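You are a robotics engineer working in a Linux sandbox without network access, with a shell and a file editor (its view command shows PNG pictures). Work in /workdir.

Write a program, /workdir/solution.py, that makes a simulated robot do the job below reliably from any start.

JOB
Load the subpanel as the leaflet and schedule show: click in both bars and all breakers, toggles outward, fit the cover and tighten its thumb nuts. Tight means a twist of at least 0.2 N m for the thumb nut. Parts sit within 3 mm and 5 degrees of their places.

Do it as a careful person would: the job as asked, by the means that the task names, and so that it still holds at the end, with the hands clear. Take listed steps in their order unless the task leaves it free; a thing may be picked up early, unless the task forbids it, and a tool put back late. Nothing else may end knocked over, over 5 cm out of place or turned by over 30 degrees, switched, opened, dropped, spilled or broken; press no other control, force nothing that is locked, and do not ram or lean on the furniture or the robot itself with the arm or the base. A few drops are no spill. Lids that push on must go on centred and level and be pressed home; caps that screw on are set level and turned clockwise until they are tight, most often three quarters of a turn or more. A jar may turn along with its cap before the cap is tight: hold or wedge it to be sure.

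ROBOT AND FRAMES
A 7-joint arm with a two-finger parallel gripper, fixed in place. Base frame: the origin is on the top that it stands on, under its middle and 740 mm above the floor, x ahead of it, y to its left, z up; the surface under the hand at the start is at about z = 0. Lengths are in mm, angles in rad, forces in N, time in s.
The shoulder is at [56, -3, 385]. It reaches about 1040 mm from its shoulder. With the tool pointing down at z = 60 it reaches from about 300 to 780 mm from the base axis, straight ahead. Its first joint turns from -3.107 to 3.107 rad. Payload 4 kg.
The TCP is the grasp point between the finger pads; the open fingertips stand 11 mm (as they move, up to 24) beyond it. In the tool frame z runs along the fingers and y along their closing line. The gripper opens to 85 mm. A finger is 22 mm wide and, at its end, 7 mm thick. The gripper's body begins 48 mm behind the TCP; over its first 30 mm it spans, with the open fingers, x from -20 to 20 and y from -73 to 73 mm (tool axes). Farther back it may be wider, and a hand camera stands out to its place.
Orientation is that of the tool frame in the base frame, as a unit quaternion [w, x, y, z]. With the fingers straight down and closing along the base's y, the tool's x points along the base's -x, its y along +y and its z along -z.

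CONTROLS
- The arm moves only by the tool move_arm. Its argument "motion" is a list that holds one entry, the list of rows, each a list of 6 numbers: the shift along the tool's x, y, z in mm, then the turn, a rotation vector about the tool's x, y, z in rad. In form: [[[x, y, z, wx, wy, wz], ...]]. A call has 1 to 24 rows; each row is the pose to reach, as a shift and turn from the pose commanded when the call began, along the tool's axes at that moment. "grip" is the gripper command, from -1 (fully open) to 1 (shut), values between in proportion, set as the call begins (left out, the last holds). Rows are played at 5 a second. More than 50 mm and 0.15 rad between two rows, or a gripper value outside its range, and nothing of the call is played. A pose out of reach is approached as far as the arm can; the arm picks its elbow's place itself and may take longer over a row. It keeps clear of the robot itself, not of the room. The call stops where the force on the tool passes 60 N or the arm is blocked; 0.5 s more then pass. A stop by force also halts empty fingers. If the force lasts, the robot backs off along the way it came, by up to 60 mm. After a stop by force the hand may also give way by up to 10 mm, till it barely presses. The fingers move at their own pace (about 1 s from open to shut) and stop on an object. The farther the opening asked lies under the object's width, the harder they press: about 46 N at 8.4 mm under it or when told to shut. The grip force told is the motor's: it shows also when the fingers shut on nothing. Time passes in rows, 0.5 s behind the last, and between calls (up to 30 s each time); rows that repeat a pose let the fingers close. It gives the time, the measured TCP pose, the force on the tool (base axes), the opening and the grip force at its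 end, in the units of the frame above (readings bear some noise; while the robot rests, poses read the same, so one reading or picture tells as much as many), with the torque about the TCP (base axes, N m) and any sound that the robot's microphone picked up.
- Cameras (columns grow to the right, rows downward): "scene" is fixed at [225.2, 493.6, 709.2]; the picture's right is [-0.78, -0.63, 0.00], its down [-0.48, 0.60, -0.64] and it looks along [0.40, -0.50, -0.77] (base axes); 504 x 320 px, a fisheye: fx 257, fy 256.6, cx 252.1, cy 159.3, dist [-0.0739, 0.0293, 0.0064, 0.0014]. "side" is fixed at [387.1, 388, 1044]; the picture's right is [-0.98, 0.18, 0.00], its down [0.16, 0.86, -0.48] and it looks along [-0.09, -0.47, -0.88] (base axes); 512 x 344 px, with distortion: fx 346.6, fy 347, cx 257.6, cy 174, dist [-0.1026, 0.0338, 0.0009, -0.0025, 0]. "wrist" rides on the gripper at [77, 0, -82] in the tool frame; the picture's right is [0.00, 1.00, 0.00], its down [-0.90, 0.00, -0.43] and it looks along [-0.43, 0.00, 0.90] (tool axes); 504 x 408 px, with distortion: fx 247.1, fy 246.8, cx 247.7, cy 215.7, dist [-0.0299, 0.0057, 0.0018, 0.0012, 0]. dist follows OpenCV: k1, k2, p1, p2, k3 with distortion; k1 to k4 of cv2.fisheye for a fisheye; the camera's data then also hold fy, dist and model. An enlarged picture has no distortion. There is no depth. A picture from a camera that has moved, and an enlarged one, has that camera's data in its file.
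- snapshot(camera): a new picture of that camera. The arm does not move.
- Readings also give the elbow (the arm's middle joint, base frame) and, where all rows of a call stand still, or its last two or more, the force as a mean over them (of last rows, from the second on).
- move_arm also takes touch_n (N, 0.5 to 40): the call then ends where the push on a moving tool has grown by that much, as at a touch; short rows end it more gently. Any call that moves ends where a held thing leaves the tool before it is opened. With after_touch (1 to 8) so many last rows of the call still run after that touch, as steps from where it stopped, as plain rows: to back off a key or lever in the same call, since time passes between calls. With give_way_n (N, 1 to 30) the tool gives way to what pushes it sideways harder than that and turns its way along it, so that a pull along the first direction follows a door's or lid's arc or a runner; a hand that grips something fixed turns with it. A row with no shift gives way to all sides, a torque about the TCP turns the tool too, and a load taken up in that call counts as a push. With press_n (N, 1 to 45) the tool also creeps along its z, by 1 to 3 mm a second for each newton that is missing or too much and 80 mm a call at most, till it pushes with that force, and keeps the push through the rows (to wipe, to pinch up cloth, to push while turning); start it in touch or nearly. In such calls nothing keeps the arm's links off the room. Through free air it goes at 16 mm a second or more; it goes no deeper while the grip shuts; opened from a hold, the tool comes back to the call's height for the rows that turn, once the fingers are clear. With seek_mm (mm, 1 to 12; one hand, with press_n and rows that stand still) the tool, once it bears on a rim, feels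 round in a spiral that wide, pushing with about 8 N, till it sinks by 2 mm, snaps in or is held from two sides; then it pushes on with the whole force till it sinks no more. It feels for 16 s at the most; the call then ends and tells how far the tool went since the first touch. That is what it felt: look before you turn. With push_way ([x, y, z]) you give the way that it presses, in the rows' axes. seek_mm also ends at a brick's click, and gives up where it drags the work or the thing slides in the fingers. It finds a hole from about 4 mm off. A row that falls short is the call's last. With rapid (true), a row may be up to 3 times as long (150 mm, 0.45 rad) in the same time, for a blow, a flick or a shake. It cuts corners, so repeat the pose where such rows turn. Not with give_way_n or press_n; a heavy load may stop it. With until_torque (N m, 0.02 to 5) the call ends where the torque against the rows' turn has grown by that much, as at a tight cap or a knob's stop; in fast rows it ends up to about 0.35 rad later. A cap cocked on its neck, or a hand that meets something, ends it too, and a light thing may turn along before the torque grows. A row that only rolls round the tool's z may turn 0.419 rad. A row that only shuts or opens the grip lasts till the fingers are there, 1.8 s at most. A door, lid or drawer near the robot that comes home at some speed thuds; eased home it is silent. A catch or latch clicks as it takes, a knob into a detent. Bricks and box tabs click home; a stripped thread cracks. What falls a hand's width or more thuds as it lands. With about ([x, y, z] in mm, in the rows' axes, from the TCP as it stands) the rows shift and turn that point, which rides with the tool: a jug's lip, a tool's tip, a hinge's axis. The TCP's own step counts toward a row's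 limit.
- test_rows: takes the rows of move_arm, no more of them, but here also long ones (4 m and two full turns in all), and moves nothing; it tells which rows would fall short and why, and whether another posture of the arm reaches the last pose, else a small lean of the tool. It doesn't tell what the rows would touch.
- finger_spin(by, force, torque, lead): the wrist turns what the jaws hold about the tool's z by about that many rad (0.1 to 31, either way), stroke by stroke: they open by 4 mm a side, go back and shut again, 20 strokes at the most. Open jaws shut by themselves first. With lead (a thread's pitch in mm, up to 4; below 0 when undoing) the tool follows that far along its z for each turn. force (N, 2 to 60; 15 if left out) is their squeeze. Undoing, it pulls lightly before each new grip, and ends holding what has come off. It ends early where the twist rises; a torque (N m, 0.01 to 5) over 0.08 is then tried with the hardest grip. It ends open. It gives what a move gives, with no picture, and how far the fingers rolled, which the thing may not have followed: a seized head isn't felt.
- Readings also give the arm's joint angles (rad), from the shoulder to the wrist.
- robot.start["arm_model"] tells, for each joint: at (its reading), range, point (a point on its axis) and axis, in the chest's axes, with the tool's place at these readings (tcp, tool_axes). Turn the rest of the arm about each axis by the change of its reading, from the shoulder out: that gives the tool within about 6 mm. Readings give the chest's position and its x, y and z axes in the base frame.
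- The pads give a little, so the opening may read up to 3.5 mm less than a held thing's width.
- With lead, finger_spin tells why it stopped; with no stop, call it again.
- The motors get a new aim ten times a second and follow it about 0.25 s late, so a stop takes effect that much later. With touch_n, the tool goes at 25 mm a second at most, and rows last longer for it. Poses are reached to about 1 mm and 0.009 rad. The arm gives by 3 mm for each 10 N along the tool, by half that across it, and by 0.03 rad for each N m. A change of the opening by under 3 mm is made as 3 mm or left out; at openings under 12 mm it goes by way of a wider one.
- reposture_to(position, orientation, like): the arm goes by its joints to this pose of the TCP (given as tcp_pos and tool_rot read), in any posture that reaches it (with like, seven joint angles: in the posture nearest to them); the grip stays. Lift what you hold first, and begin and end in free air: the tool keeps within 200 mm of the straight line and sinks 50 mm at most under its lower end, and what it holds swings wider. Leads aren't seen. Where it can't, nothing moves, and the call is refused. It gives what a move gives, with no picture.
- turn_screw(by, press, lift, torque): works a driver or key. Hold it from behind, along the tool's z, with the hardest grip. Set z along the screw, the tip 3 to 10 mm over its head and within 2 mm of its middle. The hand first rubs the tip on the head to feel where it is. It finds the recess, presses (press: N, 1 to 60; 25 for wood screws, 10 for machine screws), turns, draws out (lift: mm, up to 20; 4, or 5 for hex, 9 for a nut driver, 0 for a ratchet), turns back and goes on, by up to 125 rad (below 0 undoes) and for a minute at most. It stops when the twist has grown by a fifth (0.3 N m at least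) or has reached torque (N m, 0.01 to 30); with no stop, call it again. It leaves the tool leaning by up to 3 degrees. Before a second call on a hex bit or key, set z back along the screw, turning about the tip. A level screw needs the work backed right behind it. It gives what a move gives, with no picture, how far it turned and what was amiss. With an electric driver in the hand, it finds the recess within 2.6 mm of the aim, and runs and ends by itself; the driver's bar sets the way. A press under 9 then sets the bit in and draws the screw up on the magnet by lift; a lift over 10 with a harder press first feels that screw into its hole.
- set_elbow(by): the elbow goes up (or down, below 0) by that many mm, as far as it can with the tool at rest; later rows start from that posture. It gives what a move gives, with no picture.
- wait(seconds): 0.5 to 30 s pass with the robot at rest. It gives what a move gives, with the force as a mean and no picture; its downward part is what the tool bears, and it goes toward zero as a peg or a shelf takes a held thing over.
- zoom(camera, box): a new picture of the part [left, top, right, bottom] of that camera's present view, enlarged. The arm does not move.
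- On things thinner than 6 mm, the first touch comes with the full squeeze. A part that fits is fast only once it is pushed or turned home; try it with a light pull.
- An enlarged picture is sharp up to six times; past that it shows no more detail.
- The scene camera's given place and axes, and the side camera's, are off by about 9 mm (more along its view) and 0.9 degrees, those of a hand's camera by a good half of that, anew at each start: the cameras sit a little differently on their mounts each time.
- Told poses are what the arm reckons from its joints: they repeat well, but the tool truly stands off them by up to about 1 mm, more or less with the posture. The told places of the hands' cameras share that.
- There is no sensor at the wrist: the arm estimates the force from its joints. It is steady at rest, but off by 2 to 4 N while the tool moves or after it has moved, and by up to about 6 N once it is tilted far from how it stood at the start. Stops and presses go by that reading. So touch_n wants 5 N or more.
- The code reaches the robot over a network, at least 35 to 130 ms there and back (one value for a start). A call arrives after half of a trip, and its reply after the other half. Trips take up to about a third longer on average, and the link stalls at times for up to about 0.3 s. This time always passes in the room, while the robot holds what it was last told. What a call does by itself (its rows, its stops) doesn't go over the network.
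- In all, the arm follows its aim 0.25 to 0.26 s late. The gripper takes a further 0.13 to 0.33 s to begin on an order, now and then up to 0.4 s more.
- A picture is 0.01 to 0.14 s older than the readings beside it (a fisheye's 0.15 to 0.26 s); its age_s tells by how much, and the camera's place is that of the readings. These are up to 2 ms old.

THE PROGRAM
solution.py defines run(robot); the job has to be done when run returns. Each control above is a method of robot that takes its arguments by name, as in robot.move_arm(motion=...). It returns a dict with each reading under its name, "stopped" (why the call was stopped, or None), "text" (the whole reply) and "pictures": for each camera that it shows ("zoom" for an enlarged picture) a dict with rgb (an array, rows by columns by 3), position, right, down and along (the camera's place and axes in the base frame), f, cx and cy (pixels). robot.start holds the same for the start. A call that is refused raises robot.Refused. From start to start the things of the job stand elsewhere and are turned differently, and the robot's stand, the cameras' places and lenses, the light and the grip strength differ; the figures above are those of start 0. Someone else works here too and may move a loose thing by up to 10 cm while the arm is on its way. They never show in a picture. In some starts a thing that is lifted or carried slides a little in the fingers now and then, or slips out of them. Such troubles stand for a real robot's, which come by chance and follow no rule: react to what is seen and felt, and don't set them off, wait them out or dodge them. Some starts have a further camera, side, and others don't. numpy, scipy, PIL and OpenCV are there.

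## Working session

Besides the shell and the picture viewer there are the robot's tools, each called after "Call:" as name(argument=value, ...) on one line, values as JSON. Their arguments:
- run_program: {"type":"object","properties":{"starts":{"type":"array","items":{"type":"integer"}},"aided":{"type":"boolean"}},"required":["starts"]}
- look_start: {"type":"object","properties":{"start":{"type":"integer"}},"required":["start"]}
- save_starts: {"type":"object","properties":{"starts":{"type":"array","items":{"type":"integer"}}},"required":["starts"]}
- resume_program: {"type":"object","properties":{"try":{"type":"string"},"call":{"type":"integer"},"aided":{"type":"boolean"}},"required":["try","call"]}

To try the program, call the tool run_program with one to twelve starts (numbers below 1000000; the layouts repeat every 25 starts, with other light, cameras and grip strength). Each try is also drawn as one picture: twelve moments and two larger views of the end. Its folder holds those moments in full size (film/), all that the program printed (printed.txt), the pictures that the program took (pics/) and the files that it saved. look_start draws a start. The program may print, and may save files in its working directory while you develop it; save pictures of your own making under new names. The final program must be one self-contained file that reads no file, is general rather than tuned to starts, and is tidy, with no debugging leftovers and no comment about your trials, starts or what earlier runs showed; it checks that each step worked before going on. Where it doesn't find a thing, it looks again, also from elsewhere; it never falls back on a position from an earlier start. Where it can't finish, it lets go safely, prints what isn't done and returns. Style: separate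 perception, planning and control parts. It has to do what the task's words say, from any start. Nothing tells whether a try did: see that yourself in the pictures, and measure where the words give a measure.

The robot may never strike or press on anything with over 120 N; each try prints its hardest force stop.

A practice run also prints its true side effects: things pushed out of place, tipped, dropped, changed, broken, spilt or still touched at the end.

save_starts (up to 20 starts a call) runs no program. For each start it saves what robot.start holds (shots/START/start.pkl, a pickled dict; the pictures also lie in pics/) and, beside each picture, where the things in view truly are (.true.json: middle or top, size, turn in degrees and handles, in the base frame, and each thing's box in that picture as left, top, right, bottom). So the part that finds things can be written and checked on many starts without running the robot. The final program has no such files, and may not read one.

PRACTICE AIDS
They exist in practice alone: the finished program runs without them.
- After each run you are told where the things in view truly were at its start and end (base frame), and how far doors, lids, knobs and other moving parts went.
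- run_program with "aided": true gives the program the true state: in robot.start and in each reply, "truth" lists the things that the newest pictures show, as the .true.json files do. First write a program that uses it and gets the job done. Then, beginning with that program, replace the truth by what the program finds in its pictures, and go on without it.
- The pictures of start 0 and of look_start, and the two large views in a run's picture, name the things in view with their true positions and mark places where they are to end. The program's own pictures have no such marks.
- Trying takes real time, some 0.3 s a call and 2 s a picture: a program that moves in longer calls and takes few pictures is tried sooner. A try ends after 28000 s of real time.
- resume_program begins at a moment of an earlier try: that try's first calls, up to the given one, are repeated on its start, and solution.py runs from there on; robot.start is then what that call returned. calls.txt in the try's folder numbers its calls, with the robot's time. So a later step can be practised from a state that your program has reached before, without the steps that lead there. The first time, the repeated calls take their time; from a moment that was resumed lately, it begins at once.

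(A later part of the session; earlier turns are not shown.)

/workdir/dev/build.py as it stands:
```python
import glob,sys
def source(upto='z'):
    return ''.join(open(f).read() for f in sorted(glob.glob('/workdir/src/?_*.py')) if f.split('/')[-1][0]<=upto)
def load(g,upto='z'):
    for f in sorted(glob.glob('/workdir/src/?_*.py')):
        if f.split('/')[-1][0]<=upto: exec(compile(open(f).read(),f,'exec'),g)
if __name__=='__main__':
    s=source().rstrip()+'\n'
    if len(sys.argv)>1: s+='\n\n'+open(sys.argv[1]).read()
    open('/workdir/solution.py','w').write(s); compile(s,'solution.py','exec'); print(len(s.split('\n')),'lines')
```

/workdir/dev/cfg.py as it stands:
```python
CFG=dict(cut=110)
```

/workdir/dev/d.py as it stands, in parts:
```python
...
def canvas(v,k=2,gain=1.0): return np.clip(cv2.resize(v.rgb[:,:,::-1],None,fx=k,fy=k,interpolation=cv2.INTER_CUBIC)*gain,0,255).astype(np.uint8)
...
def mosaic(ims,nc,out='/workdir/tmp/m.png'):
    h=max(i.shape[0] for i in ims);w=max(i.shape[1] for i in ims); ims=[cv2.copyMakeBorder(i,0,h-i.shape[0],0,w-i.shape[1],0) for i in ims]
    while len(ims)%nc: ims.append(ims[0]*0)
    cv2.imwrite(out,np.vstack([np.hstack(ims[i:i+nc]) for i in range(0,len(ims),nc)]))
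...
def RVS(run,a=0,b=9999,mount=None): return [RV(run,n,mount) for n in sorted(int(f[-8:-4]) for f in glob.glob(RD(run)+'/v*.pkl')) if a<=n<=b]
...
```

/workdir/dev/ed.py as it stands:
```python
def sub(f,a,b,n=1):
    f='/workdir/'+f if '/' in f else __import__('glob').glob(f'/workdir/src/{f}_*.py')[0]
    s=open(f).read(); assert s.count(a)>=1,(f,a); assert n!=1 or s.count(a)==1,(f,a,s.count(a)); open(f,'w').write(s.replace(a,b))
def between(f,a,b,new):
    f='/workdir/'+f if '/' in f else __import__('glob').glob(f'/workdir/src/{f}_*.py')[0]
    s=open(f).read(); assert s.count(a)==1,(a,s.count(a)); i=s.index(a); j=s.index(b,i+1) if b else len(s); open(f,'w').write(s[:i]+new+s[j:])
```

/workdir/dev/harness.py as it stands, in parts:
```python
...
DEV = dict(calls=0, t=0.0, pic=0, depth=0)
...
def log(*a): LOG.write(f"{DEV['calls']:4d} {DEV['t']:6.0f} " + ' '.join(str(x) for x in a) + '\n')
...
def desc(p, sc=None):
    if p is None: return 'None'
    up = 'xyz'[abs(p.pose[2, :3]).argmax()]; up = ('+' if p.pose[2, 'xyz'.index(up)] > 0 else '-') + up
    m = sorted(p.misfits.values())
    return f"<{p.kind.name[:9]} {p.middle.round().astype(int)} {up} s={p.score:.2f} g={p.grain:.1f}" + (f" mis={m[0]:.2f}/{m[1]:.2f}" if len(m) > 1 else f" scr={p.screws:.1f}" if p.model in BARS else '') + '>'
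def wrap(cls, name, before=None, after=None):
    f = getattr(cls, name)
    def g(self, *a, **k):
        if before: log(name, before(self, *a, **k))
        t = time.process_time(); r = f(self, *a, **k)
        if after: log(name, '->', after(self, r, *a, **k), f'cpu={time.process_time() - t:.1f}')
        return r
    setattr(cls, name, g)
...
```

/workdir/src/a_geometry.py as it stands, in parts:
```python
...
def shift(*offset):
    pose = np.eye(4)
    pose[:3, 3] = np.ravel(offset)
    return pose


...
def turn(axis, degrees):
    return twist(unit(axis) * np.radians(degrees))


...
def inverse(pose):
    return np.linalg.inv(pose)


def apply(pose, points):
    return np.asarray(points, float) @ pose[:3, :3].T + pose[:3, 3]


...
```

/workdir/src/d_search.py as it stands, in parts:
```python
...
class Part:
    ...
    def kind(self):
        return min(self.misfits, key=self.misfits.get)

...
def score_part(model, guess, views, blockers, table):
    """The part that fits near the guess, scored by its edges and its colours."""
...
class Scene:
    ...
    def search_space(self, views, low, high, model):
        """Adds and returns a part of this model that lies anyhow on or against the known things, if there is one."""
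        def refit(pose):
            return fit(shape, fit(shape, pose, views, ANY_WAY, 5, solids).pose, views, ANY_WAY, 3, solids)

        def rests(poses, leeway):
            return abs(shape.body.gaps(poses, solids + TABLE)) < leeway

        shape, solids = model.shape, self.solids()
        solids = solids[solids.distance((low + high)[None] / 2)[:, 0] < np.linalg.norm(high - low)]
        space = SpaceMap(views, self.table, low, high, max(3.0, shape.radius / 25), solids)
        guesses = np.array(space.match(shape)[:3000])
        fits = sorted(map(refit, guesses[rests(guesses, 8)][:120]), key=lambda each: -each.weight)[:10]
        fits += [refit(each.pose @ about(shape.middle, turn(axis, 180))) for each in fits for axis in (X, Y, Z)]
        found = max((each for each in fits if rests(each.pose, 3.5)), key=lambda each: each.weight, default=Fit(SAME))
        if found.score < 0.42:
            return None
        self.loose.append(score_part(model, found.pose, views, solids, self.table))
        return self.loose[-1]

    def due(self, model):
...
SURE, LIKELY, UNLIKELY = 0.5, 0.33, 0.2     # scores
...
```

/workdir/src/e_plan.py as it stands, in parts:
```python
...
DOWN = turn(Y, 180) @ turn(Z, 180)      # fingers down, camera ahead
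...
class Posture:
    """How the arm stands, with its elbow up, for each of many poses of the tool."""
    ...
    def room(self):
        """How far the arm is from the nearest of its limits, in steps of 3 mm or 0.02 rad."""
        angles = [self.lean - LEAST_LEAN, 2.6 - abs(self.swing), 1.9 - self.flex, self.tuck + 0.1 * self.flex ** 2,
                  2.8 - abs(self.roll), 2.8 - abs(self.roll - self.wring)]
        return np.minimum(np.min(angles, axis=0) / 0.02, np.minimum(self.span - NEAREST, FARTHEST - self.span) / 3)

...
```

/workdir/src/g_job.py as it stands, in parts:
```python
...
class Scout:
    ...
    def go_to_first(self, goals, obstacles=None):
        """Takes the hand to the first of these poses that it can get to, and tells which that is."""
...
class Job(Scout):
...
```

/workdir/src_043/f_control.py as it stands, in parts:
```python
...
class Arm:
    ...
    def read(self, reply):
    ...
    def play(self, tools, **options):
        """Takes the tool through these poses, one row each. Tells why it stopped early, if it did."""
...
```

```bash
cd /workdir; cat > tmp/e1.py <<'EOF'
exec(open('/workdir/dev/ed.py').read())
sub('d', """        if found.score < 0.42:
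            return None
        self.loose.append(score_part(model, found.pose, views, solids, self.table))
        return self.loose[-1]
""", """        if found.score > 0.42 and (part := score_part(model, found.pose, views, solids, self.table)).score > LIKELY:
            self.loose.append(part)
            return part
        return None
""")
EOF
python tmp/e1.py
cat > dev/x_drop2.py <<'EOF'
# dev hook: let parts fall over the panel as a slip would, and leave the rest to the job
_rng = np.random.default_rng()
_hover = Job.hover
def hover(self, transfer):
    r = _hover(self, transfer); k = DEV['step']; arm = self.arm
    if 'drops' not in DEV: DEV['drops'] = sorted(_rng.choice(CFG['among'], CFG['count'], replace=False).tolist()); log('DROPS', DEV['drops'])
    if r[1] and k in DEV['drops']:
        DEV['drops'].remove(k); panel = self.scene.panel; goals = []
        while len(goals) < 10:
            T = shift(apply(panel, [_rng.uniform(-130, 130), _rng.uniform(-110, 110), _rng.uniform(130, 170)])) @ turn(Z, _rng.uniform(0, 360)) @ turn(X, _rng.uniform(0, 30)) @ DOWN
            if Posture(T).room[0] > 5: goals.append(T)
        self.go_to_first(goals); log('DROP', self.part.kind.name, (inverse(panel) @ arm.tool)[:3, 3].round())
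        arm.robot.move_arm(motion=[[[0] * 6]], grip=-1.0); arm.robot.move_arm(motion=[[[0] * 6]], grip=1.0)
        arm.play([arm.aim])
    return r
Job.hover = hover
wrap(Scout, 'rummage', lambda s, m, spot: spot.round(), lambda s, r, *a: (desc(r), r and r.lodged))
wrap(Job, 'look_for_fallen', lambda s: '', lambda s, r: len(s.astray))
EOF
echo "CFG=dict(cut=110,extra='/workdir/dev/x_drop2.py',among=list(range(2,13)),count=2,stop=14)" > dev/cfg.py; python dev/build.py dev/tail.py; grep -n "PLACES = " -A14 src/b_things.py | head -40
```

```text
2291 lines
300:PLACES = [Place(NEUTRAL_BAR, shift(-BAR_COLUMN, 0, BAR_FLOOR), 'left holder'),
301-          Place(GROUND_BAR, shift(BAR_COLUMN, 0, BAR_FLOOR), 'right holder'),
302-          *column('left', -1, [DRYER, FIFTEEN, GROUND_FAULT, FIFTEEN, FIFTEEN, GROUND_FAULT]),
303-          *column('right', 1, [TWENTY, ARC_FAULT, TWENTY, RANGE, ARC_FAULT, TWENTY]),
304-          Place(PANEL_COVER, shift(0, 0, COVER_SEAT), 'on the studs'),
305-          Place(THUMB_NUT, shift(0, STUD, COVER_SEAT + 2), 'back stud'),
306-          Place(THUMB_NUT, shift(0, -STUD, COVER_SEAT + 2), 'front stud')]
307-
308-
309-def schedule_entry(place):
310-    """The field that the schedule shows for a breaker, and the label in it."""
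311-    side, (_, along, _) = np.sign(place.pose[0, 3]), place.pose[:3, 3]
312-    half = 1.083 * place.kind.model.shape.high[1] - 0.4
313-    entry = box((5 * side, 99 * side), half, (0, 0.3)) + box((55 * side, 89 * side), half - 5, (0.3, 0.6))
314-    return entry.at(shift(0, 135.5 + 1.083 * along, 0))
```

Call:
run_program(starts=[302,303,305,306], aided=true)

```text
start 302: the program ran to its end; ended at 1711 s after 835 calls; force stops 0; side effects: none; picture: runs/044_start302/film.png
truly, at the start (base frame, mm): subpanel middle [298.0, 144.0, 42.0], turned -90.0 degrees; panel cover middle [240.0, -202.0, 9.0], turned -90.0 degrees; neutral bar middle [422.0, -106.0, 7.0], turned -152.0 degrees; ground bar middle [655.0, -95.0, 7.0], turned 84.0 degrees; dryer breaker middle [474.0, 482.0, 34.0], turned -68.0 degrees; fifteen amp breaker middle [209.0, 475.0, 34.0], turned 69.0 degrees; ground fault breaker middle [144.0, 355.0, 12.0], turned 124.0 degrees; fifteen amp breaker middle [28.0, 397.0, 12.0], turned -43.0 degrees; fifteen amp breaker middle [91.0, 592.0, 12.0], turned 44.0 degrees; ground fault breaker middle [473.0, 587.0, 12.0], turned -84.0 degrees; twenty amp breaker middle [312.0, 452.0, 12.0], turned 11.0 degrees; arc fault breaker middle [294.0, 351.0, 12.0], turned -102.0 degrees; twenty amp breaker middle [378.0, 555.0, 12.0], turned -79.0 degrees; range breaker middle [408.0, 694.0, 25.0], turned -19.0 degrees; arc fault breaker middle [438.0, 360.0, 12.0], turned 149.0 degrees; twenty amp breaker middle [197.0, 616.0, 12.0], turned -33.0 degrees
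truly, at the end (base frame, mm): subpanel middle [298.0, 144.0, 42.0], turned -91.0 degrees; panel cover middle [240.0, -202.0, 9.0], turned -90.0 degrees; neutral bar middle [300.0, 257.0, 47.0], turned -91.0 degrees; ground bar middle [297.0, 31.0, 47.0], turned 89.0 degrees; dryer breaker middle [363.0, 184.0, 48.0], turned -91.0 degrees; fifteen amp breaker middle [324.0, 185.0, 48.0], turned -91.0 degrees; ground fault breaker middle [144.0, 355.0, 12.0], turned 124.0 degrees; fifteen amp breaker middle [360.0, 91.0, 47.0], turned 1.0 degrees; fifteen amp breaker middle [273.0, 185.0, 48.0], turned -91.0 degrees; ground fault breaker middle [299.0, 185.0, 48.0], turned -91.0 degrees; twenty amp breaker middle [312.0, 452.0, 12.0], turned 11.0 degrees; arc fault breaker middle [294.0, 351.0, 12.0], turned -102.0 degrees; twenty amp breaker middle [378.0, 555.0, 12.0], turned -79.0 degrees; range breaker middle [408.0, 694.0, 25.0], turned -19.0 degrees; arc fault breaker middle [438.0, 360.0, 12.0], turned 149.0 degrees; twenty amp breaker middle [197.0, 616.0, 12.0], turned -33.0 degrees
15 A breaker, left column, place 5: it slipped out of the fingers; trying again
Stopped: no 15 A breaker is to be seen. Not done: 15 A breaker (left column, place 5); ground fault breaker (l
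step 6 t=1711 real=2209

start 303: the program ran to its end; ended at 1827 s after 899 calls; force stops 0; side effects: none; picture: runs/044_start303/film.png
truly, at the start (base frame, mm): subpanel middle [293.0, 42.0, 42.0], turned -91.0 degrees; panel cover middle [259.0, -267.0, 9.0], turned -90.0 degrees; neutral bar middle [470.0, -32.0, 7.0], turned -8.0 degrees; ground bar middle [619.0, -334.0, 7.0], turned -51.0 degrees; dryer breaker middle [463.0, 319.0, 25.0], turned -169.0 degrees; fifteen amp breaker middle [472.0, 547.0, 12.0], turned 167.0 degrees; ground fault breaker middle [474.0, 236.0, 12.0], turned 15.0 degrees; fifteen amp breaker middle [393.0, 412.0, 12.0], turned -164.0 degrees; fifteen amp breaker middle [204.0, 461.0, 12.0], turned -178.0 degrees; ground fault breaker middle [385.0, 264.0, 34.0], turned -91.0 degrees; twenty amp breaker middle [121.0, 261.0, 12.0], turned 83.0 degrees; arc fault breaker middle [255.0, 578.0, 12.0], turned -145.0 degrees; twenty amp breaker middle [100.0, 449.0, 12.0], turned -67.0 degrees; range breaker middle [384.0, 513.0, 34.0], turned -81.0 degrees; arc fault breaker middle [293.0, 468.0, 12.0], turned 82.0 degrees; twenty amp breaker middle [298.0, 269.0, 12.0], turned 23.0 degrees
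truly, at the end (base frame, mm): subpanel middle [297.0, 40.0, 42.0], turned -92.0 degrees; panel cover middle [259.0, -267.0, 9.0], turned -90.0 degrees; neutral bar middle [301.0, 153.0, 47.0], turned -92.0 degrees; ground bar middle [293.0, -73.0, 47.0], turned 88.0 degrees; dryer breaker middle [362.0, 79.0, 48.0], turned -92.0 degrees; fifteen amp breaker middle [273.0, 83.0, 48.0], turned -92.0 degrees; ground fault breaker middle [222.0, 84.0, 48.0], turned -92.0 degrees; fifteen amp breaker middle [248.0, 83.0, 48.0], turned -92.0 degrees; fifteen amp breaker middle [324.0, 81.0, 48.0], turned -92.0 degrees; ground fault breaker middle [299.0, 82.0, 48.0], turned -92.0 degrees; twenty amp breaker middle [219.0, 1.0, 48.0], turned -92.0 degrees; arc fault breaker middle [346.0, -3.0, 48.0], turned -92.0 degrees; twenty amp breaker middle [372.0, -4.0, 48.0], turned -92.0 degrees; range breaker middle [283.0, -1.0, 48.0], turned -92.0 degrees; arc fault breaker middle [245.0, 1.0, 48.0], turned -92.0 degrees; twenty amp breaker middle [321.0, -2.0, 48.0], turned -92.0 degrees
dryer breaker, left column, place 1: it slipped out of the fingers; trying again
ground fault breaker, left column, place 3: it slipped out of the fingers; trying again
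15 A breaker, left column, place 4: it is no longer where it was; trying again
15 A breaker, left column, place 4: it is no longer where it was; trying again
Stopped: dev stop. Not done: cover (on the studs); thumb nut (back stud); thumb nut (front stud)
step 14 t=1827 real=2457

start 305: the program ran to its end; ended at 1983 s after 998 calls; force stops 0; side effects: none; picture: runs/044_start305/film.png
truly, at the start (base frame, mm): subpanel middle [310.0, 100.0, 42.0], turned -90.0 degrees; panel cover middle [207.0, -243.0, 9.0], turned -89.0 degrees; neutral bar middle [451.0, -183.0, 7.0], turned 170.0 degrees; ground bar middle [610.0, -174.0, 7.0], turned -121.0 degrees; dryer breaker middle [404.0, 422.0, 34.0], turned -93.0 degrees; fifteen amp breaker middle [196.0, 466.0, 12.0], turned -132.0 degrees; ground fault breaker middle [488.0, 466.0, 12.0], turned 89.0 degrees; fifteen amp breaker middle [102.0, 522.0, 12.0], turned 123.0 degrees; fifteen amp breaker middle [246.0, 314.0, 12.0], turned -35.0 degrees; ground fault breaker middle [496.0, 138.0, 12.0], turned 59.0 degrees; twenty amp breaker middle [495.0, 365.0, 12.0], turned -146.0 degrees; arc fault breaker middle [139.0, 324.0, 12.0], turned -89.0 degrees; twenty amp breaker middle [261.0, 643.0, 12.0], turned -103.0 degrees; range breaker middle [450.0, 568.0, 25.0], turned -95.0 degrees; arc fault breaker middle [301.0, 483.0, 12.0], turned 102.0 degrees; twenty amp breaker middle [322.0, 299.0, 12.0], turned -80.0 degrees
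truly, at the end (base frame, mm): subpanel middle [310.0, 100.0, 42.0], turned -90.0 degrees; panel cover middle [207.0, -243.0, 9.0], turned -89.0 degrees; neutral bar middle [310.0, 213.0, 47.0], turned -90.0 degrees; ground bar middle [310.0, -13.0, 47.0], turned -90.0 degrees; dryer breaker middle [374.0, 141.0, 48.0], turned -90.0 degrees; fifteen amp breaker middle [336.0, 141.0, 48.0], turned -90.0 degrees; ground fault breaker middle [234.0, 141.0, 48.0], turned -90.0 degrees; fifteen amp breaker middle [285.0, 141.0, 48.0], turned -90.0 degrees; fifteen amp breaker middle [260.0, 141.0, 48.0], turned -90.0 degrees; ground fault breaker middle [310.0, 141.0, 48.0], turned -90.0 degrees; twenty amp breaker middle [387.0, 58.0, 48.0], turned -90.0 degrees; arc fault breaker middle [260.0, 58.0, 48.0], turned -90.0 degrees; twenty amp breaker middle [336.0, 58.0, 48.0], turned -90.0 degrees; range breaker middle [298.0, 58.0, 48.0], turned -90.0 degrees; arc fault breaker middle [361.0, 58.0, 48.0], turned -90.0 degrees; twenty amp breaker middle [234.0, 58.0, 48.0], turned -90.0 degrees
neutral bar, left holder: it slipped out of the fingers; trying again
15 A breaker, left column, place 2: it slipped out of the fingers; trying again
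15 A breaker, left column, place 2: it slipped out of the fingers; trying again
15 A breaker, left column, place 2: it slipped out of the fingers; trying again
ground fault breaker, left column, place 3: it is no longer where it was; trying again
15 A breaker, left column, place 5: something is in its way; trying again
15 A breaker, left column, place 5: it slipped out of the fingers; trying again
15 A breaker, left column, place 5: something is in its way; trying again
range breaker, right column, place 4: it slipped out of the fingers; trying again
arc fault breaker, right column, place 5: it slipped out of the fingers; trying again
Stopped: dev stop. Not done: cover (on the studs); thumb nut (back stud); thumb nut (front stud)
step 14 t=1983 real=2694

start 306: the program ran to its end; ended at 1718 s after 895 calls; force stops 0; side effects: none; picture: runs/044_start306/film.png
truly, at the start (base frame, mm): subpanel middle [284.0, 145.0, 42.0], turned -90.0 degrees; panel cover middle [246.0, -181.0, 9.0], turned -93.0 degrees; neutral bar middle [537.0, -107.0, 7.0], turned -87.0 degrees; ground bar middle [460.0, -354.0, 7.0], turned 161.0 degrees; dryer breaker middle [332.0, 494.0, 25.0], turned 89.0 degrees; fifteen amp breaker middle [118.0, 619.0, 12.0], turned 165.0 degrees; ground fault breaker middle [356.0, 359.0, 12.0], turned 177.0 degrees; fifteen amp breaker middle [29.0, 334.0, 12.0], turned 10.0 degrees; fifteen amp breaker middle [480.0, 482.0, 12.0], turned -93.0 degrees; ground fault breaker middle [311.0, 603.0, 12.0], turned -75.0 degrees; twenty amp breaker middle [406.0, 684.0, 12.0], turned -169.0 degrees; arc fault breaker middle [257.0, 705.0, 12.0], turned -2.0 degrees; twenty amp breaker middle [472.0, 377.0, 12.0],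 turned 95.0 degrees; range breaker middle [447.0, 587.0, 25.0], turned 91.0 degrees; arc fault breaker middle [249.0, 351.0, 34.0], turned -130.0 degrees; twenty amp breaker middle [180.0, 480.0, 12.0], turned 79.0 degrees
truly, at the end (base frame, mm): subpanel middle [285.0, 144.0, 42.0], turned -90.0 degrees; panel cover middle [246.0, -181.0, 9.0], turned -93.0 degrees; neutral bar middle [284.0, 257.0, 47.0], turned -90.0 degrees; ground bar middle [285.0, 31.0, 47.0], turned 90.0 degrees; dryer breaker middle [348.0, 186.0, 48.0], turned -90.0 degrees; fifteen amp breaker middle [234.0, 186.0, 48.0], turned -90.0 degrees; ground fault breaker middle [284.0, 186.0, 48.0], turned -90.0 degrees; fifteen amp breaker middle [310.0, 186.0, 48.0], turned -90.0 degrees; fifteen amp breaker middle [259.0, 186.0, 48.0], turned -90.0 degrees; ground fault breaker middle [208.0, 186.0, 48.0], turned -90.0 degrees; twenty amp breaker middle [310.0, 103.0, 48.0], turned -90.0 degrees; arc fault breaker middle [336.0, 103.0, 48.0], turned -90.0 degrees; twenty amp breaker middle [361.0, 103.0, 48.0], turned -90.0 degrees; range breaker middle [272.0, 103.0, 48.0], turned -90.0 degrees; arc fault breaker middle [234.0, 103.0, 48.0], turned -89.0 degrees; twenty amp breaker middle [209.0, 103.0, 48.0], turned -89.0 degrees
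dryer breaker, left column, place 1: it slipped out of the fingers; trying again
15 A breaker, left column, place 2: the fingers met something; trying again
ground fault breaker, left column, place 3: it slipped out of the fingers; trying again
20 A breaker, right column, place 1: the fingers met something; trying again
Stopped: dev stop. Not done: cover (on the studs); thumb nut (back stud); thumb nut (front stud)
step 14 t=1718 real=2328
```

```bash
cd /workdir; for s in 302 303; do echo == $s; grep -n "DROP\|rummage\|look_for_fallen\|SETBACK\|PRINT\|=====" runs/044_start$s/log.txt | sed 's/  */ /g' | cut -d: -f2- | cut -c1-150; done
```

```text
== 302
 77 180 fill ===== 0 neutral bar left holder
 92 231 DROPS [6, 11]
 139 309 fill ===== 1 ground bar right holder
 217 472 fill ===== 2 dryer breaker left column, place 1
 243 511 fill ===== 3 15 A breaker left column, place 2
 271 562 fill ===== 4 ground fault breaker left column, place 3
 314 634 fill ===== 5 15 A breaker left column, place 4
 357 712 fill ===== 6 15 A breaker left column, place 5
 406 799 DROP 15 A breaker [-17. 83. 150.]
 409 803 SETBACK it slipped out of the fingers
 409 803 PRINT 15 A breaker, left column, place 5: it slipped out of the fingers; trying again
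 409 803 look_for_fallen 
 413 808 look_for_fallen -> 1 cpu=1.8
 413 808 rummage [381. 159. 0.]
 423 820 fit rummage s=0.47 seen=2.56 [-1.3 1.1 0. 0. -0. 0.1]
 423 820 rummage -> ('None', None) cpu=39.3
 423 820 rummage [298. 144. 0.]
 433 862 fit rummage s=0.44 seen=2.63 [ 1.2 -0.9 -0. 0. -0. 0.2]
 433 862 rummage -> ('None', None) cpu=41.6
 481 972 SETBACK the hand cannot get there
 562 1132 SETBACK the hand cannot get there
 629 1268 SETBACK the hand cannot get there
 631 1271 SETBACK no 15 A breaker is to be seen
 631 1271 rummage [298. 144. 0.]
 641 1295 fit rummage s=0.44 seen=2.59 [-0.3 -0.6 0. -0. -0. -0.3]
 641 1295 rummage -> ('None', None) cpu=38.7
 671 1376 SETBACK the hand cannot get there
 678 1387 SETBACK the hand cannot get there
 809 1646 SETBACK the hand cannot get there
 834 1699 SETBACK no 15 A breaker is to be seen
 834 1699 PRINT Stopped: no 15 A breaker is to be seen. Not done: 15 A breaker (left column, place 5); ground fault breaker (left column, place 6); 20
 835 1711 PRINT step 6 t=1711 real=2209
== 303
 80 204 fill ===== 0 neutral bar left holder
 101 276 DROPS [2, 4]
 156 394 fill ===== 1 ground bar right holder
 219 522 fill ===== 2 dryer breaker left column, place 1
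 237 561 DROP dryer breaker [-20. 90. 168.]
 240 565 SETBACK it slipped out of the fingers
 240 565 PRINT dryer breaker, left column, place 1: it slipped out of the fingers; trying again
 240 565 look_for_fallen 
 244 570 look_for_fallen -> 1 cpu=2.6
 244 570 rummage [384. 59. 0.]
 255 588 fit rummage s=0.58 seen=3.29 [ 0.4 2.5 -0. -0. -0. -1. ]
 255 588 rummage -> ('<dryer bre [276 94 45] -z s=0.42 g=1.0 mis=0.75/0.75>', np.True_) cpu=45.6
 311 722 fill ===== 3 15 A breaker left column, place 2
 356 808 fill ===== 4 ground fault breaker left column, place 3
 370 836 DROP ground fault breaker [ 54. 98. 148.]
 373 840 SETBACK it slipped out of the fingers
 373 840 PRINT ground fault breaker, left column, place 3: it slipped out of the fingers; trying again
 373 840 look_for_fallen 
 377 846 look_for_fallen -> 1 cpu=2.3
 377 846 rummage [393. -17. 0.]
 387 861 fit rummage s=0.56 seen=2.71 [-0. -0.2 0. -0. -0. -0. ]
 387 861 rummage -> ('<ground fa [310 -5 32] -y s=0.67 g=1.0 mis=0.06/0.40>', np.True_) cpu=40.5
 458 1010 fill ===== 5 15 A breaker left column, place 4
 465 1023 SETBACK it is no longer where it was
 465 1023 PRINT 15 A breaker, left column, place 4: it is no longer where it was; trying again
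 492 1079 SETBACK it is no longer where it was
 492 1079 PRINT 15 A breaker, left column, place 4: it is no longer where it was; trying again
 533 1158 fill ===== 6 15 A breaker left column, place 5
 575 1242 fill ===== 7 ground fault breaker left column, place 6
 619 1324 fill ===== 8 20 A breaker right column, place 1
 661 1396 fill ===== 9 arc fault breaker right column, place 2
 717 1492 fill ===== 10 20 A breaker right column, place 3
 781 1614 fill ===== 11 range breaker right column, place 4
 803 1654 fill ===== 12 arc fault breaker right column, place 5
 843 1722 fill ===== 13 20 A breaker right column, place 6
 898 1824 SETBACK dev stop
 898 1824 PRINT Stopped: dev stop. Not done: cover (on the studs); thumb nut (back stud); thumb nut (front stud)
 899 1827 PRINT step 14 t=1827 real=2457
```

View /workdir/runs/044_start302/film.png

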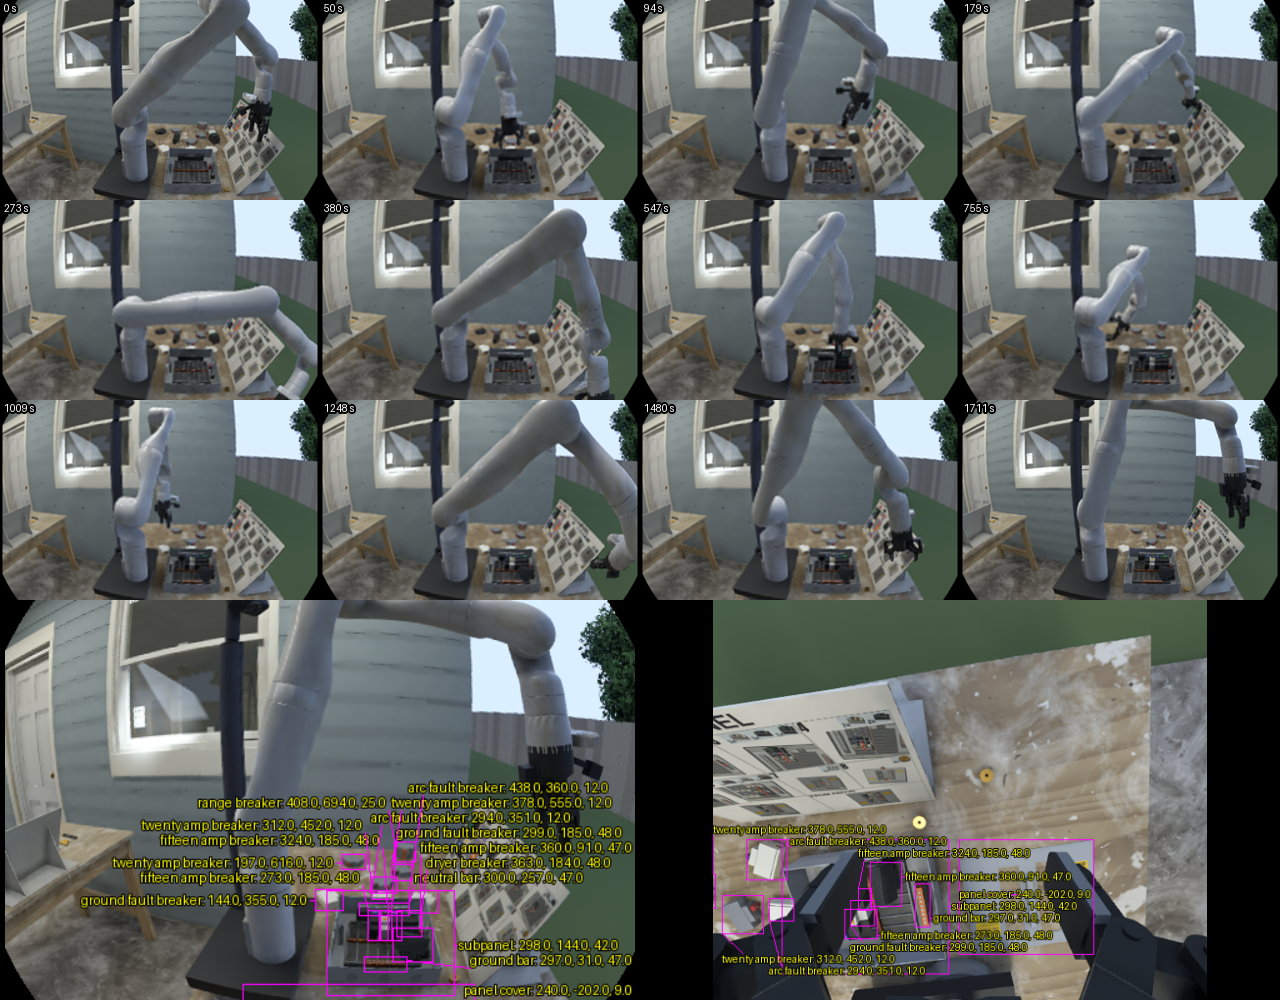

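```bash
cd /workdir; cat dev/d.py; cat dev/drops.py; sed -n 50,200p dev/t_any3.py; ls runs/044_start302/v04[12]*.pkl
```

```text
import sys,pickle,glob,json,time; sys.path.insert(0,'/workdir/dev')
import build; build.load(globals())
from layouts import things as truth_things
np.set_printoptions(precision=2,suppress=True,linewidth=200)
STARTS=sorted(int(d.split('/')[-1]) for d in glob.glob('/workdir/data/*'))
def LV(f,mount=np.eye(4)):
    p=pickle.load(open(f if f.endswith('.pkl') else f+'.pkl','rb')); T=np.eye(4); T[:3,:3]=p['rot'];T[:3,3]=p['tcp']
    v=View(p,frame(p['position'],np.array(p['right']),p['along']),p['opening'],mount); v.read=T; return v
def views(s,pat,mount=np.eye(4)): return [LV(f,mount) for f in sorted(glob.glob(f'/workdir/data/{s}/{pat}.pkl'))]
def true_pose(s,name):
    t=[t for t in truth_things(s) if t['name']==name][0]; return shift(*t['centre'][:2],0)@turn(Z,t['yaw'])
def canvas(v,k=2,gain=1.0): return np.clip(cv2.resize(v.rgb[:,:,::-1],None,fx=k,fy=k,interpolation=cv2.INTER_CUBIC)*gain,0,255).astype(np.uint8)
def dots(im,v,P,col=(0,255,0),r=0):
    k=im.shape[1]/v.size[0]
    for u,w in np.round((v.project(P)+.5)*k-.5).astype(int):
        if 0<=u<im.shape[1] and 0<=w<im.shape[0]: im[max(w-r,0):w+r+1,max(u-r,0):u+r+1]=col
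def draw(im,v,shape,pose,col=(0,255,0),r=0):
    ok=~shape.body.grown(-.15).hide(shape.sharp,apply(inverse(pose),v.eye)); dots(im,v,apply(pose,shape.points[ok]),col,r)
def wire(im,v,B,col=(0,255,255)):
    C=B.corners().reshape(-1,8,3)
    for c in C:
        for i in range(8):
            for b in (1,2,4):
                if not i&b: dots(im,v,np.linspace(c[i],c[i|b],int(np.linalg.norm(c[i]-c[i|b])*2)+2),col)
def mosaic(ims,nc,out='/workdir/tmp/m.png'):
    h=max(i.shape[0] for i in ims);w=max(i.shape[1] for i in ims); ims=[cv2.copyMakeBorder(i,0,h-i.shape[0],0,w-i.shape[1],0) for i in ims]
    while len(ims)%nc: ims.append(ims[0]*0)
    cv2.imwrite(out,np.vstack([np.hstack(ims[i:i+nc]) for i in range(0,len(ims),nc)]))
def show6(T): return np.r_[T[:3,3],np.degrees(rotvec(T))]
def unpack(d): return d and Part(MODELS[d['model']], d['pose'], d['score'], {KINDS[k]: v for k, v in d['misfits'].items()}, d['grain'], d['screws'])
def load_scene(d):
    if not d: return None
    sc = Scene(d['table']); sc.panel = d['panel']; sc.boards = {(LEAFLET, SCHEDULE_BOARD)[k]: v for k, v in d['boards'].items()}
    sc.loose = [unpack(p) for p in d['loose']]; sc.fitted = [unpack(p) for p in d['fitted']]; return sc
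def RD(run): return sorted(glob.glob(f"/workdir/runs/{run}*"),key=len)[0]
def RV(run,n,mount=None):
    p=pickle.load(open(f'{RD(run)}/v{n:04d}.pkl','rb')); p['rgb']=cv2.imdecode(p['jpg'],1)[:,:,::-1].copy()
    v=View(p,p['told'],p['opening'],p['mount'] if mount is None else mount); v.d=p; v.n=n; v.scene=load_scene(p['scene']); v.part=unpack(p['part']); return v
def RVS(run,a=0,b=9999,mount=None): return [RV(run,n,mount) for n in sorted(int(f[-8:-4]) for f in glob.glob(RD(run)+'/v*.pkl')) if a<=n<=b]
def RS(run,k):
    st=pickle.load(open(f'{RD(run)}/state{k:02d}.pkl','rb')); return load_scene(st['scene']),st
def desc(p):
    if p is None: return 'None'
    up = 'xyz'[abs(p.pose[2, :3]).argmax()]; up = ('+' if p.pose[2, 'xyz'.index(up)] > 0 else '-') + up
    m = sorted(p.misfits.values())
    return f"<{p.kind.name[:9]} {p.middle.round().astype(int)} {up} s={p.score:.2f} g={p.grain:.1f}" + (f" mis={m[0]:.2f}/{m[1]:.2f}" if len(m) > 1 else f" scr={p.screws:.1f}" if p.model in BARS else '') + '>'
def overlay(v,sc,k=2,gain=1.0):
    im=canvas(v,k,gain)
    for p in sc.loose+sc.fitted: draw(im,v,p.model.shape,p.pose,(0,255,0) if p in sc.loose else (255,255,0))
    return im
from d import *
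DROPS=[]
for d_ in sorted(glob.glob('/workdir/runs/033_*')):
    for l in open(d_+'/log.txt'):
        if 'DROPPED' in l:
            w=l.split(); DROPS.append((d_.split('/')[-1],KINDS[int(w[3])],[int(x) for x in w[4:]]))
if __name__=='__main__':
    ims=[]
    for i,(run,kind,ns) in enumerate(DROPS):
        v=RV(run,ns[0]); P=inverse(v.scene.panel)
        if i==0: print(v.d['truth'][0])
        T=[(t['name'][:8],apply(P,t['centre']).round(),t.get('tilt')) for t in v.d['truth'] if t['name']!='subpanel' and (abs(apply(P,t['centre'])[:2])<160).all() and min([np.linalg.norm(p.middle-t['centre']) for p in v.scene.fitted]+[99])>4]
        print(i,run[-3:],kind.name[:8],len(v.scene.fitted),*T)
        im=cv2.resize(v.rgb[:,:,::-1],None,fx=.62,fy=.62,interpolation=cv2.INTER_AREA); cv2.putText(im,str(i),(5,20),0,.7,(0,255,255),2); ims.append(im)
    mosaic(ims,6)
    nx,ny=plan.size; nz=11; found=[]
    for rest,points,facing in any_marks(shape):
        for yaw in np.arange(0,360,np.degrees(1.7*plan.cell/shape.radius)):
            cells=np.rint(apply(turn(Z,yaw),points)/[plan.cell,plan.cell,8]).astype(int)+[pad,pad,zp+1]
            ch=np.r_[np.rint((facing+np.radians(yaw))/np.pi*W).astype(int)%W,[W]*(len(points)-len(facing))].astype(int)
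            votes=np.zeros((nz,ny,nx),np.int16)
            for c,(u,v,w) in zip(ch.tolist(),cells.tolist()): votes+=stack[c,w:w+nz,v:v+ny,u:u+nx]
            w,v,u=np.unravel_index(votes.argmax(),votes.shape)
            found.append(Fit(shift(*(plan.low+plan.cell*np.array([u,v])),8*(w+1))@turn(Z,yaw)@rest,votes[w,v,u]/100/len(points)**.5))
    return sorted(found,key=lambda f:-f.score)
def setup(i):
    vs,sc,kind,T=case(i); truth=pickle.load(open(f'/workdir/tmp/true{i}.pkl','rb')); shape=kind.model.shape
    old=pickle.load(open(f'/workdir/tmp/true{i-1}.pkl','rb')) if i and DROPS[i-1][0]==DROPS[i][0] else []
    mine=max([t for t in truth if KINDS[t[0]] is kind],key=lambda t:min([np.linalg.norm(apply(t[1],shape.middle)-apply(o[1],shape.middle)) for o in old if o[0]==t[0]]+[999]),default=None)
    sc.loose+=[Part(KINDS[t[0]].model,t[1],.6,{KINDS[t[0]]:0},1) for t in truth if t is not mine]
    return vs,sc,kind,mine and mine[1]
if __name__=='__main__':
  out=[]
  for i in eval(sys.argv[1]):
    vs,sc,kind,true=setup(i); shape=kind.model.shape; solids=sc.solids(); solids=solids[solids.distance(sc.panel[None,:3,3])[:,0]<260]
    c=PANEL_HULL.at(sc.panel).corners(); F=rummage(*evidence(vs,sc.table,c.min(0),c.max(0),solids),shape)[:3000]
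    gaps=shape.body.gaps([f.pose for f in F],solids+TABLE); F=[f for f,g in zip(F,gaps) if -7<g<9]
    C=shape.body[:3].corners(); e=[min(np.linalg.norm(apply(f.pose@turn(Z,y),C)-apply(true,C),axis=1).max() for y in (0,180)) for f in F]
    k=next((k for k,x in enumerate(e) if x<11),None); far=next(f.score for f,x in zip(F,e) if x>25)
    out.append(f"{i}:#{k}"+(f"({F[k].score/far:.2f})" if k is not None else ''))
  print(*sys.argv[2:],'|',*out,flush=True)
runs/044_start302/v0413.pkl
runs/044_start302/v0415.pkl
runs/044_start302/v0417.pkl
runs/044_start302/v0419.pkl
runs/044_start302/v0421.pkl
runs/044_start302/v0423.pkl
runs/044_start302/v0425.pkl
runs/044_start302/v0427.pkl
runs/044_start302/v0429.pkl
```

```bash
cd /workdir; cat > tmp/v1.py <<'EOF'
import sys; sys.path.insert(0,'/workdir/dev')
from d import *
vs=RVS('044_start302',414,423)
mosaic([canvas(v,1,1.3) for v in vs],3)
print([t for t in vs[0].d['truth'] if t['name'].startswith('fifteen') ])
EOF
python tmp/v1.py
```

```text
[{'name': 'fifteen amp breaker', 'centre': [324.0, 185.0, 48.0], 'size': [76.0, 25.0, 68.0], 'yaw': -91.0, 'tilt': 0, 'foot_top_z': [14.0, 82.0]}, {'name': 'fifteen amp breaker', 'centre': [360.0, 91.0, 47.0], 'size': [76.0, 25.0, 68.0], 'yaw': 1.0, 'tilt': 157, 'foot_top_z': [2.0, 93.0]}, {'name': 'fifteen amp breaker', 'centre': [273.0, 185.0, 48.0], 'size': [76.0, 25.0, 68.0], 'yaw': -91.0, 'tilt': 0, 'foot_top_z': [14.0, 82.0]}]
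```

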